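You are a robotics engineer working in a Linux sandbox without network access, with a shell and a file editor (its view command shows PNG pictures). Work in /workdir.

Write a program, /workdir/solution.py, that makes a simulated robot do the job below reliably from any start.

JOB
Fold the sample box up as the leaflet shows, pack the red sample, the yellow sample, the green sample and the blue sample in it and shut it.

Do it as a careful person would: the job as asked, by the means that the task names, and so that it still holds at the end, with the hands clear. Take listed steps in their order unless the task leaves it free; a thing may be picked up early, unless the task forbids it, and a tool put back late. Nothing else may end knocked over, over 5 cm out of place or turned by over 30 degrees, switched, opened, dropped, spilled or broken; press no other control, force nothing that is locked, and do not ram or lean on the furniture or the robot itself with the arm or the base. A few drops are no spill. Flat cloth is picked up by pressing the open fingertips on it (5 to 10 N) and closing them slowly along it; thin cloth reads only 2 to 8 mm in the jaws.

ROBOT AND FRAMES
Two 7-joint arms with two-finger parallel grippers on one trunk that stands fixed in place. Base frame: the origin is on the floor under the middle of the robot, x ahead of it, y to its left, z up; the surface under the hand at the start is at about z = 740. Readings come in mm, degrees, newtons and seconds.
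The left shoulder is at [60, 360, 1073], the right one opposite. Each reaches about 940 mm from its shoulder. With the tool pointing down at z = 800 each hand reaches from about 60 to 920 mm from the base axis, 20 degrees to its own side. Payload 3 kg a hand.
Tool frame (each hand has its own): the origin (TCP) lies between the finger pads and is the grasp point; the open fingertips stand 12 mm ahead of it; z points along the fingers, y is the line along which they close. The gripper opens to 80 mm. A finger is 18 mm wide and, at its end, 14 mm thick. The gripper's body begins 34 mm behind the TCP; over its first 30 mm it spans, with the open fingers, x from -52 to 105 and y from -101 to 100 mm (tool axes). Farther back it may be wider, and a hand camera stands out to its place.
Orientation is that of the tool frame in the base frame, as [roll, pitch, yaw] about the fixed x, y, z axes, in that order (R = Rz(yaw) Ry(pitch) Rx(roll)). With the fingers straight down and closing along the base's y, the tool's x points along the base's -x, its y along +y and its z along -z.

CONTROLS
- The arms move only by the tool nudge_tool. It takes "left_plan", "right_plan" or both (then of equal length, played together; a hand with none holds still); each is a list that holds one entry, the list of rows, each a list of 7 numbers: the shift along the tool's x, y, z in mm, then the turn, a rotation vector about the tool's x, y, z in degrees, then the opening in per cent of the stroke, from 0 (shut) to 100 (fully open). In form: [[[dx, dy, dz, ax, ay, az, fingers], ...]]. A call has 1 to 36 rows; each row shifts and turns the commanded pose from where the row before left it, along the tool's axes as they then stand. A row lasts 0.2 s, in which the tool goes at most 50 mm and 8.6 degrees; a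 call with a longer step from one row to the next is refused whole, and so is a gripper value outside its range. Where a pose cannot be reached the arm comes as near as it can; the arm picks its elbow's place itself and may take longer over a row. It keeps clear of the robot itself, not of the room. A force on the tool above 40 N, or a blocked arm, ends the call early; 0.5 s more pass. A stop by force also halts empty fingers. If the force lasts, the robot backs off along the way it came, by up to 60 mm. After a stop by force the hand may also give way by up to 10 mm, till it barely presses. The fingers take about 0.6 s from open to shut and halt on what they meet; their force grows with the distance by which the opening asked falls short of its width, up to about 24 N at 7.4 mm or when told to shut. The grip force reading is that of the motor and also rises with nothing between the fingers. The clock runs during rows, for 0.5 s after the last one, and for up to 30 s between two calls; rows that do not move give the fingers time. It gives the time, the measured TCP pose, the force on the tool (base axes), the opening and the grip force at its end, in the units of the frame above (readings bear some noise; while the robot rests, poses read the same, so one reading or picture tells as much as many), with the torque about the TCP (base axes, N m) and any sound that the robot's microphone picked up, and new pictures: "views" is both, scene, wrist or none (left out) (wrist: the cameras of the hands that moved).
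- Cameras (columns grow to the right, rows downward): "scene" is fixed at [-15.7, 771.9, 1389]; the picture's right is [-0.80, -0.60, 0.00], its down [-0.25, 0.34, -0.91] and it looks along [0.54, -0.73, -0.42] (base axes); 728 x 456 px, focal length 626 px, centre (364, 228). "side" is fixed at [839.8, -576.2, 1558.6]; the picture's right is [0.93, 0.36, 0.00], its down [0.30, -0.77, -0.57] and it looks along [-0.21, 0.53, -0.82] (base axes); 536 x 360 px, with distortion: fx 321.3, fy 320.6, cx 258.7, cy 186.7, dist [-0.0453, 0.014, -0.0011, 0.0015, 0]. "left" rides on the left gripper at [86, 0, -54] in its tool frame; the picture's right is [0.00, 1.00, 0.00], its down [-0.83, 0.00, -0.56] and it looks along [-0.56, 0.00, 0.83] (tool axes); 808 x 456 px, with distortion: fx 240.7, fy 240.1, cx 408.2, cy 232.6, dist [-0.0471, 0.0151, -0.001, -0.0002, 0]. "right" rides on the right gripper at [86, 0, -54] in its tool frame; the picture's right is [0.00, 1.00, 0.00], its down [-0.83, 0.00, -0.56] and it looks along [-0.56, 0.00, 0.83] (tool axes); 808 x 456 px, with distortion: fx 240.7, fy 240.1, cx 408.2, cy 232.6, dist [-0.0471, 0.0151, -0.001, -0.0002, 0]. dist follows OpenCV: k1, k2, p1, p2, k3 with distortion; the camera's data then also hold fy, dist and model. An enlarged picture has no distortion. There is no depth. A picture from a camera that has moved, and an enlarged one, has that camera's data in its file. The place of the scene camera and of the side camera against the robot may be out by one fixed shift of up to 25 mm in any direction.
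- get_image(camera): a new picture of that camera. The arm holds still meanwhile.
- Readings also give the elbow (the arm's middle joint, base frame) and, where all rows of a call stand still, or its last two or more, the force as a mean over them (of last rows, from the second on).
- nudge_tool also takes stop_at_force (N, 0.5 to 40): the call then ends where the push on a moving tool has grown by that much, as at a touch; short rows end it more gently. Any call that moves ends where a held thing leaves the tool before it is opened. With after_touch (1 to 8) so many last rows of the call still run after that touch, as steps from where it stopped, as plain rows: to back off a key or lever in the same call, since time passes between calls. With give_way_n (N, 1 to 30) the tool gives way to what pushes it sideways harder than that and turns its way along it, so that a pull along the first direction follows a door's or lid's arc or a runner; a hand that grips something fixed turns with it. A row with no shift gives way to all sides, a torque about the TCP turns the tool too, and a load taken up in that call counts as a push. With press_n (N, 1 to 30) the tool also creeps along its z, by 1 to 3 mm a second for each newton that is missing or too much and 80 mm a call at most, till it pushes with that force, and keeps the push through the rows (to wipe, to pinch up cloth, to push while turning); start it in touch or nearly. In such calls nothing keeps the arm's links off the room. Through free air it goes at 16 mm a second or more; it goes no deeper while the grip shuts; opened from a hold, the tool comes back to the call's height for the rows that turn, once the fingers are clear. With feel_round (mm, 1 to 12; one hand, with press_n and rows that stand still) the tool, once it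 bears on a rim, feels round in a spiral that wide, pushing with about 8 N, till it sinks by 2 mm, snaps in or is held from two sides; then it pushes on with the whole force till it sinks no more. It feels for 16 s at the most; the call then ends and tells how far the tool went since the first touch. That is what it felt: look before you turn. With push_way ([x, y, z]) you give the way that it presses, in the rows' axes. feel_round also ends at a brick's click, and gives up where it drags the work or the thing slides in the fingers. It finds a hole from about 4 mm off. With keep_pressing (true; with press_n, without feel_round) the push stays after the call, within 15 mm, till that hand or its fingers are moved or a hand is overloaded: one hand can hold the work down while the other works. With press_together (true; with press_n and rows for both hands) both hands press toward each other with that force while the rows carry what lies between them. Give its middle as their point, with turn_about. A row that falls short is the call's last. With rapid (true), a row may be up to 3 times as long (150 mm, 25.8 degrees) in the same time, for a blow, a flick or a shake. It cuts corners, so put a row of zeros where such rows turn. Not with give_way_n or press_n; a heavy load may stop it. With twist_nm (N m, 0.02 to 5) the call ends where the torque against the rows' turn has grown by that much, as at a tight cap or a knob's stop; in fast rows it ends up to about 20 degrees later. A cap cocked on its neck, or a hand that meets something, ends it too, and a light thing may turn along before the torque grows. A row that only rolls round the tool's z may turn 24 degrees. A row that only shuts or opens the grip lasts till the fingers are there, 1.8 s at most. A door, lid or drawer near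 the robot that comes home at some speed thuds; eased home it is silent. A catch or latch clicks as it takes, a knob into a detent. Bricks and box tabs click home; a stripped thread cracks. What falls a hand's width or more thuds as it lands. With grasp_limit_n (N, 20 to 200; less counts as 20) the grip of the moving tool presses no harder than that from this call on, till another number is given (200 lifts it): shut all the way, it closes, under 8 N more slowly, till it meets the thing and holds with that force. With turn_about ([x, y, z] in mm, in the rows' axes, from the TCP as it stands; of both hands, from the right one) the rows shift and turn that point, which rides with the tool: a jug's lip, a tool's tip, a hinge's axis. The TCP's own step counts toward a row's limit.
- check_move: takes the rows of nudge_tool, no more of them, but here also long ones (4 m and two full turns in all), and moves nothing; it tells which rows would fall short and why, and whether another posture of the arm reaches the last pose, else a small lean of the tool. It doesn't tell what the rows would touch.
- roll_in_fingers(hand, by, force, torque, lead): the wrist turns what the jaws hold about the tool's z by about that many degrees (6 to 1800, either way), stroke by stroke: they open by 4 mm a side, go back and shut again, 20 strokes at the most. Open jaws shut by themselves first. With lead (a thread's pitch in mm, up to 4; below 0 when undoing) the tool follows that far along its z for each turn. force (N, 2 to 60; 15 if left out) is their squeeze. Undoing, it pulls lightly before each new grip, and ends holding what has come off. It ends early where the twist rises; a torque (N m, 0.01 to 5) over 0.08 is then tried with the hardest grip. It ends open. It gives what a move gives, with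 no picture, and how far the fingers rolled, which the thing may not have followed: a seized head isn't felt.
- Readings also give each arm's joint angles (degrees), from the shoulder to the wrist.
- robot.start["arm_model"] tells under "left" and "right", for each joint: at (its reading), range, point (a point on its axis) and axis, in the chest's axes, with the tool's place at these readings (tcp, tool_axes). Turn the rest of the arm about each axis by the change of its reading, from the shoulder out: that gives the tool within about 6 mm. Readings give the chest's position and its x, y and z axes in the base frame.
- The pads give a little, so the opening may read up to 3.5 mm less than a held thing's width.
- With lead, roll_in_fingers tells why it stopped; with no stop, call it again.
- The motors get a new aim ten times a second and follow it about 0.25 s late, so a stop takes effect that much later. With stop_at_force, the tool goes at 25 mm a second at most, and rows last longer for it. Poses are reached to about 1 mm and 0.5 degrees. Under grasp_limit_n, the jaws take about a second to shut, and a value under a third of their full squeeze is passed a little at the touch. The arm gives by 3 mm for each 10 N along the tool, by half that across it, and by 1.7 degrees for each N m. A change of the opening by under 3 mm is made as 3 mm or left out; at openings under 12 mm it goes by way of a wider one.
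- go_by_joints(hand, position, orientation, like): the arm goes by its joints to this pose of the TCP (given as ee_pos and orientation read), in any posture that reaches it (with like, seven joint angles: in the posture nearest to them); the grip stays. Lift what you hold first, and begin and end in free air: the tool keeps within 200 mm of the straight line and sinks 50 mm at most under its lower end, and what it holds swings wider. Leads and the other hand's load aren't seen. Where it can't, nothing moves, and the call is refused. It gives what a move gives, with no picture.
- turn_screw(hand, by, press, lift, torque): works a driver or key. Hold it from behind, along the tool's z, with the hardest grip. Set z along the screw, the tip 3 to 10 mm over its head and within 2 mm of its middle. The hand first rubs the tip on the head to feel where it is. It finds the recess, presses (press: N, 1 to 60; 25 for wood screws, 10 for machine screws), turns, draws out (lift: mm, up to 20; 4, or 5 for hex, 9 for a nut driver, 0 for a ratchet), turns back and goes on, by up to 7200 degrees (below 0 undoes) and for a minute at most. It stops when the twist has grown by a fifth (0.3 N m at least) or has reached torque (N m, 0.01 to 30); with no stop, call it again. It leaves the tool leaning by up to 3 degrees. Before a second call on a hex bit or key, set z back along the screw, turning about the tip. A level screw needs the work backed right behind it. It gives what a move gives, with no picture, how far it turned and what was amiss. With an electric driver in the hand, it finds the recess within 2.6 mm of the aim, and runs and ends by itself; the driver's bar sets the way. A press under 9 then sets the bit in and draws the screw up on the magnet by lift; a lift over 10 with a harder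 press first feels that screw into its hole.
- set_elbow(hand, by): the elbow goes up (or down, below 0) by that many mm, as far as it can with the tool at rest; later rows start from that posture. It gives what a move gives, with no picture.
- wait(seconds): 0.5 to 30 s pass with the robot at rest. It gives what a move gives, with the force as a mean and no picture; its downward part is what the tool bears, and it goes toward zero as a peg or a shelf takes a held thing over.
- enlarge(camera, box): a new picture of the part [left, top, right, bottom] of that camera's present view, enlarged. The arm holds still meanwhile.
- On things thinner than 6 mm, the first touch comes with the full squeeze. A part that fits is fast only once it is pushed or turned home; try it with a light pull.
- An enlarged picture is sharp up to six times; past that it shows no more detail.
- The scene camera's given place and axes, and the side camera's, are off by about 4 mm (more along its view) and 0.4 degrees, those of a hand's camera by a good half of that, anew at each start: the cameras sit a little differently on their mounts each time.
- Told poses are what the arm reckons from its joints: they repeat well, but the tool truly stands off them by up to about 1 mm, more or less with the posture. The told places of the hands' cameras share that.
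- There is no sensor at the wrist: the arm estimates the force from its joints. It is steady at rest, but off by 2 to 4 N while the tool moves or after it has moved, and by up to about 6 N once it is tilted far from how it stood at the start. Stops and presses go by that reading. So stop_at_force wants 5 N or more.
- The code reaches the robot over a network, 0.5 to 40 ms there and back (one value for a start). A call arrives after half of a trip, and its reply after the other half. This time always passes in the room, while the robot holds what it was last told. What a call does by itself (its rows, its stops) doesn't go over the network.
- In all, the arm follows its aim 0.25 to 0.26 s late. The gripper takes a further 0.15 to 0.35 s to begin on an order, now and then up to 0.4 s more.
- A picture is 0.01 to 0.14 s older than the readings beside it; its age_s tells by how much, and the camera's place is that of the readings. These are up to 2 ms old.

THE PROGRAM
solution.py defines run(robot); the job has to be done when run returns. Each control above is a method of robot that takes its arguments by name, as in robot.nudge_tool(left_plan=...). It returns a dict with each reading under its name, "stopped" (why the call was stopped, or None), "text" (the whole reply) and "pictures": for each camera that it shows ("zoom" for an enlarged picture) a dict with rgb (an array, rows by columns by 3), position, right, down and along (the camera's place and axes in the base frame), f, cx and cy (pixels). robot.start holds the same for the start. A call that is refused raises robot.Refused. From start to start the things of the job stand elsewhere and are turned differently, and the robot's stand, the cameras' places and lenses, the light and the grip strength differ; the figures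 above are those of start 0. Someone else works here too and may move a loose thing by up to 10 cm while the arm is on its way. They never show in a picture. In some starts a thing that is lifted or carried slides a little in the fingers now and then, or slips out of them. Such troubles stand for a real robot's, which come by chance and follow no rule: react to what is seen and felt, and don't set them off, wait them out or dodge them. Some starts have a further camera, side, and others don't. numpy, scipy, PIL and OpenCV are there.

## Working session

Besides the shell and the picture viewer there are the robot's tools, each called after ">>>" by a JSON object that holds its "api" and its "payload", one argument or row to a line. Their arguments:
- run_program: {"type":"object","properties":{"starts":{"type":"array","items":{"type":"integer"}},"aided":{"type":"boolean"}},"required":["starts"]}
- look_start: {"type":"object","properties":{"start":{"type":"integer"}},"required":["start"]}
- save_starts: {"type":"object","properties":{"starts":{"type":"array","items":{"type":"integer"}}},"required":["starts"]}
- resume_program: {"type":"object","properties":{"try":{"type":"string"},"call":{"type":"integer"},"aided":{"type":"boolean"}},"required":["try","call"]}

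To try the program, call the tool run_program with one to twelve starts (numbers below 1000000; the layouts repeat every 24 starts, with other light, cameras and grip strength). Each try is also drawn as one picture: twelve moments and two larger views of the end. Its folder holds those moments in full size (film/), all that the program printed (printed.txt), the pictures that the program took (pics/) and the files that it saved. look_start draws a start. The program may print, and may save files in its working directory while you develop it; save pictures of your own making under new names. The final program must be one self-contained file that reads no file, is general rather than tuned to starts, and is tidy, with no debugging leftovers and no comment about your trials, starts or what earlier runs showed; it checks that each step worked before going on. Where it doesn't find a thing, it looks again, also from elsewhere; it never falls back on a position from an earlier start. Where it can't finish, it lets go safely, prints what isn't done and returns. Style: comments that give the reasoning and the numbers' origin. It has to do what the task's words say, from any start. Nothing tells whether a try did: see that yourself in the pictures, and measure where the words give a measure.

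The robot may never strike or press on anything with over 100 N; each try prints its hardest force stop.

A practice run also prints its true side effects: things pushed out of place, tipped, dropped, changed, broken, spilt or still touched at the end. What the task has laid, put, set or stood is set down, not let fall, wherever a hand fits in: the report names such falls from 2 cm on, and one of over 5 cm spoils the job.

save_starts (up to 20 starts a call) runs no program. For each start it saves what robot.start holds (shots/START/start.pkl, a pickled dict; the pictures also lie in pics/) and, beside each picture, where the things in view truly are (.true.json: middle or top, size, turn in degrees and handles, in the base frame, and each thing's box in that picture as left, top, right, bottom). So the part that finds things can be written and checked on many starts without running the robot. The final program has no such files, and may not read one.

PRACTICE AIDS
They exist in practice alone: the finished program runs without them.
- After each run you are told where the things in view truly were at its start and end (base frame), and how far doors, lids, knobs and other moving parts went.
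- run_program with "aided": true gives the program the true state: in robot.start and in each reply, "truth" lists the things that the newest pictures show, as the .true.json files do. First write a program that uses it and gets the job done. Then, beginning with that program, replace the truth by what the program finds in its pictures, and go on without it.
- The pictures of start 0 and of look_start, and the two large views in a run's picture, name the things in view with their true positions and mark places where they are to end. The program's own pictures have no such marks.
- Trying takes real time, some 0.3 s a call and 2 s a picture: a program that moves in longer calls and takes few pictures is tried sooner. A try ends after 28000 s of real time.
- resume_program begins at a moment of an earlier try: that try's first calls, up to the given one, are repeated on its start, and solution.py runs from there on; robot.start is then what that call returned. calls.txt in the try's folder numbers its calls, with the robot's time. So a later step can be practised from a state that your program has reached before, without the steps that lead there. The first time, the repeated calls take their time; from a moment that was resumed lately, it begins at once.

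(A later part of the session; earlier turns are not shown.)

```bash
cd /workdir; ls; ls runs | tail -8; ls runs/062_start1 runs/062_start1/pics
```

```text
__pycache__
all.sh
devlib.py
last.sh
lay.py
lib0.py
lib1.py
mk.sh
ortho.py
pics
runs
shots
solution.py
start0
steps.py
tools_list.py
v
wrap.txt
059_start0
060_start0
061_start10
061_start21
061_start23
061_start24
062_start1
062_start30
runs/062_start1:
calls.txt
data.pkl
film
film.png
pics
printed.txt
solution.py

runs/062_start1/pics:
000_left.json
000_left.png
000_right.json
000_right.png
000_scene.json
000_scene.png
000_side.json
000_side.png
002_left.json
002_left.png
003_right.json
003_right.png
005_left.json
005_left.png
008_right.json
008_right.png
009_zoom.json
009_zoom.png
011_right.json
011_right.png
012_zoom.json
012_zoom.png
015_right.json
015_right.png
016_zoom.json
016_zoom.png
019_right.json
019_right.png
020_zoom.json
020_zoom.png
022_zoom.json
022_zoom.png
025_zoom.json
025_zoom.png
027_zoom.json
027_zoom.png
029_zoom.json
029_zoom.png
033_left.json
033_left.png
036_left.json
036_left.png
039_left.json
039_left.png
041_left.json
041_left.png
042_zoom.json
042_zoom.png
045_left.json
045_left.png
046_zoom.json
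046_zoom.png
```

```bash
cd /workdir; cat lib1.py; cat devlib.py; cat mk.sh last.sh all.sh
```

```text
import numpy as np, cv2, json
from scipy.spatial.transform import Rotation as Rot
np.set_printoptions(precision=1,suppress=True,linewidth=200)
def A(*x): return np.array(x,float)
def unit(v): v=np.asarray(v,float); return v/np.linalg.norm(v)
def rot(axis,deg): return Rot.from_rotvec(unit(axis)*np.radians(deg)).as_matrix()
def cs(d): return np.cos(np.radians(d)),np.sin(np.radians(d))
def frame(z,x=None,y=None):
    z=unit(z)
    if x is not None:
        x=unit(np.asarray(x,float)-z*np.dot(x,z)); y=np.cross(z,x)
    else:
        y=unit(np.asarray(y,float)-z*np.dot(y,z)); x=np.cross(y,z)
    return np.stack([x,y,z],1)
X,Y,Z=np.eye(3)
DOWN=np.diag([-1.,1,-1])
def pose(r,h):
    return np.array(r[h+'_ee_pos'],float), Rot.from_euler('xyz',r[h+'_orientation'],degrees=True).as_matrix()
def ori(yaw,lean=0,toward=X):
    R=rot(Z,yaw)@DOWN
    return rot(np.cross(Z,toward),lean)@R if lean else R
YAW_MID={'left':-88,'right':68}
def split(h,R):
    b=-R[:,2]; ax=np.cross(Z,b); n=np.linalg.norm(ax)
    sw=ax/n*np.arctan2(n,b[2]) if n>1e-9 else np.zeros(3)
    T=Rot.from_rotvec(-sw).as_matrix()@R@DOWN
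    y=np.degrees(np.arctan2(T[1,0],T[0,0]))
    return sw,(y-YAW_MID[h]+180)%360-180+YAW_MID[h]
def between(h,a,b,f):
    (s0,y0),(s1,y1)=split(h,a[1]),split(h,b[1])
    return a[0]+(b[0]-a[0])*f, Rot.from_rotvec(s0+(s1-s0)*f).as_matrix()@rot(Z,y0+(y1-y0)*f)@DOWN
def nrows(h,a,b,step,turn):
    (s0,y0),(s1,y1)=split(h,a[1]),split(h,b[1])
    return int(max(1,np.ceil(np.linalg.norm(b[0]-a[0])/step),np.ceil((np.degrees(np.linalg.norm(s1-s0))+abs(y1-y0))/turn)))
def row(a,b,g): return [float(x) for x in (*(a[1].T@(b[0]-a[0])),*Rot.from_matrix(a[1].T@b[1]).as_rotvec(degrees=True),g)]
# panel: parent, point on hinge (u,v), outward
PAN={'NS':(None,(-91.5,0),(-1,0)),'FS':(None,(91.5,0),(1,0)),
 'NFE':('NS',(0,68.5),(0,1)),'FFE':('FS',(0,68.5),(0,1)),'NBE':('NS',(0,-68.5),(0,-1)),'FBE':('FS',(0,-68.5),(0,-1)),
 'FW':(None,(0,71.5),(0,1)),'WT':('FW',(0,117),(0,1)),'IW':('WT',(0,123),(0,1)),
 'BW':(None,(0,-71.5),(0,-1)),'LID':('BW',(0,-117.2),(0,-1)),'FL':('LID',(0,-249.7),(0,-1)),
 'NW':('LID',(-87.5,0),(-1,0)),'FWG':('LID',(87.5,0),(1,0))}
def panel(n,ang):
    if n is None: return np.eye(3),A(0,0,1.5)
    par,H,o=PAN[n]; Rp,tp=panel(par,ang); H=A(*H,0); R=rot(np.cross(A(*o,0),Z),ang.get(n,0))
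    return Rp@R,tp+Rp@(H-R@H)
SH={'right side':'NS','left side':'FS','right front ear':'NFE','left front ear':'FFE','right back ear':'NBE','left back ear':'FBE','front wall':'FW','wall top':'WT','inner wall':'IW','back wall':'BW','lid':'LID','lid flap':'FL','right lid wing':'NW','left lid wing':'FWG'}
class Stop(Exception): pass
class Rig:
    dec=0; only=None
    def __init__(s,robot):
        s.robot=robot; s.r=robot.start; s.cmd={h:pose(s.r,h) for h in ('left','right')}
        s.g={h:float(np.clip(s.r[h+'_width'],0,80)) for h in ('left','right')}; s.T={}; s.n=0; s.note(s.r); s.box()
    def note(s,r):
        s.n+=1
        if 'left_ee_pos' in r: s.r=r
        for t in r.get('truth') or []: s.T[t['name'].replace('sample box ','')]=dict(t,t=s.r['t'])
        if 'heard' in r.get('text','') or 'click' in r.get('text',''): print('  SOUND',[l for l in r['text'].split('\n') if 'heard' in l or 'click' in l])
        return r
    def go(s,step=40,turn=8,n=1,hold=0,**kw):
        """left/right = waypoint or list of (p,R[,opening mm]) in the box frame"""
        W={h:kw.pop(h) for h in ('left','right') if h in kw}
        W={h:(w if isinstance(w,list) else [w]) for h,w in W.items()}
        m=max(len(w) for w in W.values()); rows={h:[] for h in W}; cur={h:s.cmd[h] for h in W}
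        for i in range(m):
            tg={}; g0=dict(s.g)
            for h,w in W.items():
                q=w[min(i,len(w)-1)]
                if len(q)>2: s.g[h]=float(q[2])
                tg[h]=(cur[h][0] if q[0] is None else s.P(*q[0]),cur[h][1] if q[1] is None else s.B@q[1])
            k=max([n]+[nrows(h,cur[h],tg[h],step,turn) for h in W])
            for h in W:
                ps=[between(h,cur[h],tg[h],j/k) for j in range(k+1)]
                rows[h]+=[row(a,b,s.g[h]/.8) for a,b in zip(ps,ps[1:])]; cur[h]=tg[h]
        for h in W: rows[h]+=[[0.]*6+[s.g[h]/.8]]*hold
        N=len(rows[h]); views=kw.pop('views',None)
        for a in range(0,N,36):
            k2=dict(kw)
            if views and a+36>=N: k2['views']=views
            r=s.note(s.robot.nudge_tool(**{h+'_plan':[rows[h][a:a+36]] for h in W},**k2))
            ex=[l for l in r['text'].split('\n') if not l.startswith(('t:','left_','right_','chest','stops so','left joints','right joints','heard','truth')) and l.strip()]
            if ex and not r['stopped']: print('  TXT',ex)
            if r['stopped']: break
        for h in W:
            p,R=pose(r,h)
            if r['stopped'] or 'press_n' in kw or 'give_way_n' in kw: s.cmd[h]=(p,R)
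            else:
                s.cmd[h]=cur[h]
                e=np.linalg.norm(p-cur[h][0]); ea=np.degrees(np.linalg.norm(Rot.from_matrix(R.T@cur[h][1]).as_rotvec()))
                if e>20 or ea>4: raise Stop(f'off {h} {e:.0f} {ea:.0f}')
        if r['stopped'] and 'left the tool' in r['stopped']: print('  (left the tool)')
        elif r['stopped'] and 'stop_at_force' not in kw: s.show('STOP',*W); raise Stop(r['stopped'])
        return r
    def F(s,h): return s.B.T@A(*s.r[h+'_ft_force'])
    def p(s,h): return s.B.T@(pose(s.r,h)[0]-s.C)
    def c(s,h): return s.B.T@(s.cmd[h][0]-s.C), s.B.T@s.cmd[h][1]
    def up(s,h,z=110,w=None,**k):
        p,R=s.c(h); s.go(**{h:((p[0],p[1],max(z,p[2])),R)+(() if w is None else (w,))},**k)
    def hop(s,h,p,R,w,z=110,slow=15,**k):
        q,Q=s.c(h); z=max(z,p[2])
        s.go(**{h:[((q[0],q[1],max(z,q[2])),Q),((p[0],p[1],z),R,w),((p[0],p[1],min(z,p[2]+slow)),R,w)]},**k)
        s.sync(h); s.go(**{h:(p,R,w)},step=5)
    def sync(s,*hs):
        for h in hs: s.cmd[h]=pose(s.r,h)
    def way(s,h,d): return [float(x) for x in s.c(h)[1].T@unit(d)]
    def press(s,h,N,**k):
        s.go(**{h:(None,None)},hold=4,press_n=N,keep_pressing=True,push_way=s.way(h,-Z),**k)
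    def rel(s,h,d,R=None,w=None,**k):
        return s.go(**{h:(s.c(h)[0]+A(*d),R)+(() if w is None else (w,))},**k)
    def wait(s,t): s.note(s.robot.wait(seconds=t))
    def angs(s): return {v:s.T[k]['now'] for k,v in SH.items() if k in s.T}
    def ang(s):
        b=s.T['sample box']
        return ' '.join(f"{v}{s.T[k]['now']:.{s.dec}f}" for k,v in SH.items() if (not s.only or v in s.only) and k in s.T and s.T[k]['t']==s.r['t'] and abs(s.T[k]['now'])>0.5)+f" |{b['centre'][0]:.0f},{b['centre'][1]:.0f},{b['centre'][2]-741:.0f} y{b['yaw']:.0f} t{b['tilt']}"
    def show(s,tag,*hs):
        f=lambda v:','.join(f'{x:.0f}' for x in v)
        print(f'#{s.n-1}',tag,*[f"{h[0]}({f(s.p(h))}) F({f(s.F(h))}) w{s.r[h+'_width']:.0f}" for h in hs],s.ang() if s.T else '')
    def box(s):
        b=s.T['sample box']; s.B=rot(Z,b['yaw']-180); s.C=A(b['centre'][0],b['centre'][1],740)
    def P(s,u,v,z): return s.C+s.B@A(u,v,z)
    def pic(s,c): return s.note(s.robot.get_image(camera=c))
    def zoom(s,c,box): return s.note(s.robot.enlarge(camera=c,box=box))
    def snap(s,c='side',half=230,at=(0,0,20)):
        k=s.robot.start['pictures'].get(c) if s.robot.start.get('pictures') else None
        K={'side':([839.8,-576.2,1558.6],[.93,.36,0],[.3,-.77,-.57],[-.21,.53,-.82],321,259,187),'scene':([-15.7,771.9,1389],[-.8,-.6,0],[-.25,.34,-.91],[.54,-.73,-.42],626,364,228)}[c]
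        d=s.P(*at)-K[0]; z=d@K[3]; x=K[5]+K[4]*(d@K[1])/z; y=K[6]+K[4]*(d@K[2])/z; w=half*K[4]/z
        s.zoom(c,[int(x-w),int(y-.65*w),int(x+w),int(y+.65*w)])
    def park(s,h):
        sg=1 if h=='left' else -1
        s.up(h,150); s.go(**{h:(s.B.T@(A(450,sg*400,980)-s.C),s.B.T@DOWN)}); s.sync(h)
import numpy as np, cv2, json
from PIL import Image
def load(path):
    c=json.load(open(path+'.json')); c['rgb']=np.array(Image.open(path+'.png').convert('RGB')); return c
def project(c,P):
    P=np.asarray(P,float); d=P-np.array(c['position'])
    z=d@np.array(c['along']); x=d@np.array(c['right'])/z; y=d@np.array(c['down'])/z
    if c.get('dist') is not None:
        k1,k2,p1,p2,k3=c['dist']; r2=x*x+y*y; s=1+k1*r2+k2*r2*r2+k3*r2**3
        x,y=x*s+2*p1*x*y+p2*(r2+2*x*x), y*s+p1*(r2+2*y*y)+2*p2*x*y
    return np.stack([c['cx']+c['f']*x,c['cy']+c.get('fy',c['f'])*y],-1)
#!/bin/bash
cat lib1.py steps.py - wrap.txt > solution.py; python3 -m py_compile solution.py
#!/bin/bash
d=$(ls -d runs/* | sort -V | tail -1); echo $d; grep -v '^\s*$' $d/printed.txt | cut -c1-${1:-230}
#!/bin/bash
# prints the printed.txt of all starts of the newest run
n=$(ls -d runs/* | sort -V | tail -1 | sed 's/_start.*//')
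for d in $(ls -d ${n}_start* | sort -V); do echo "== $d"; grep -v '^\s*$' $d/printed.txt | grep -E "${2:-.}" | cut -c1-${1:-200}; done
```

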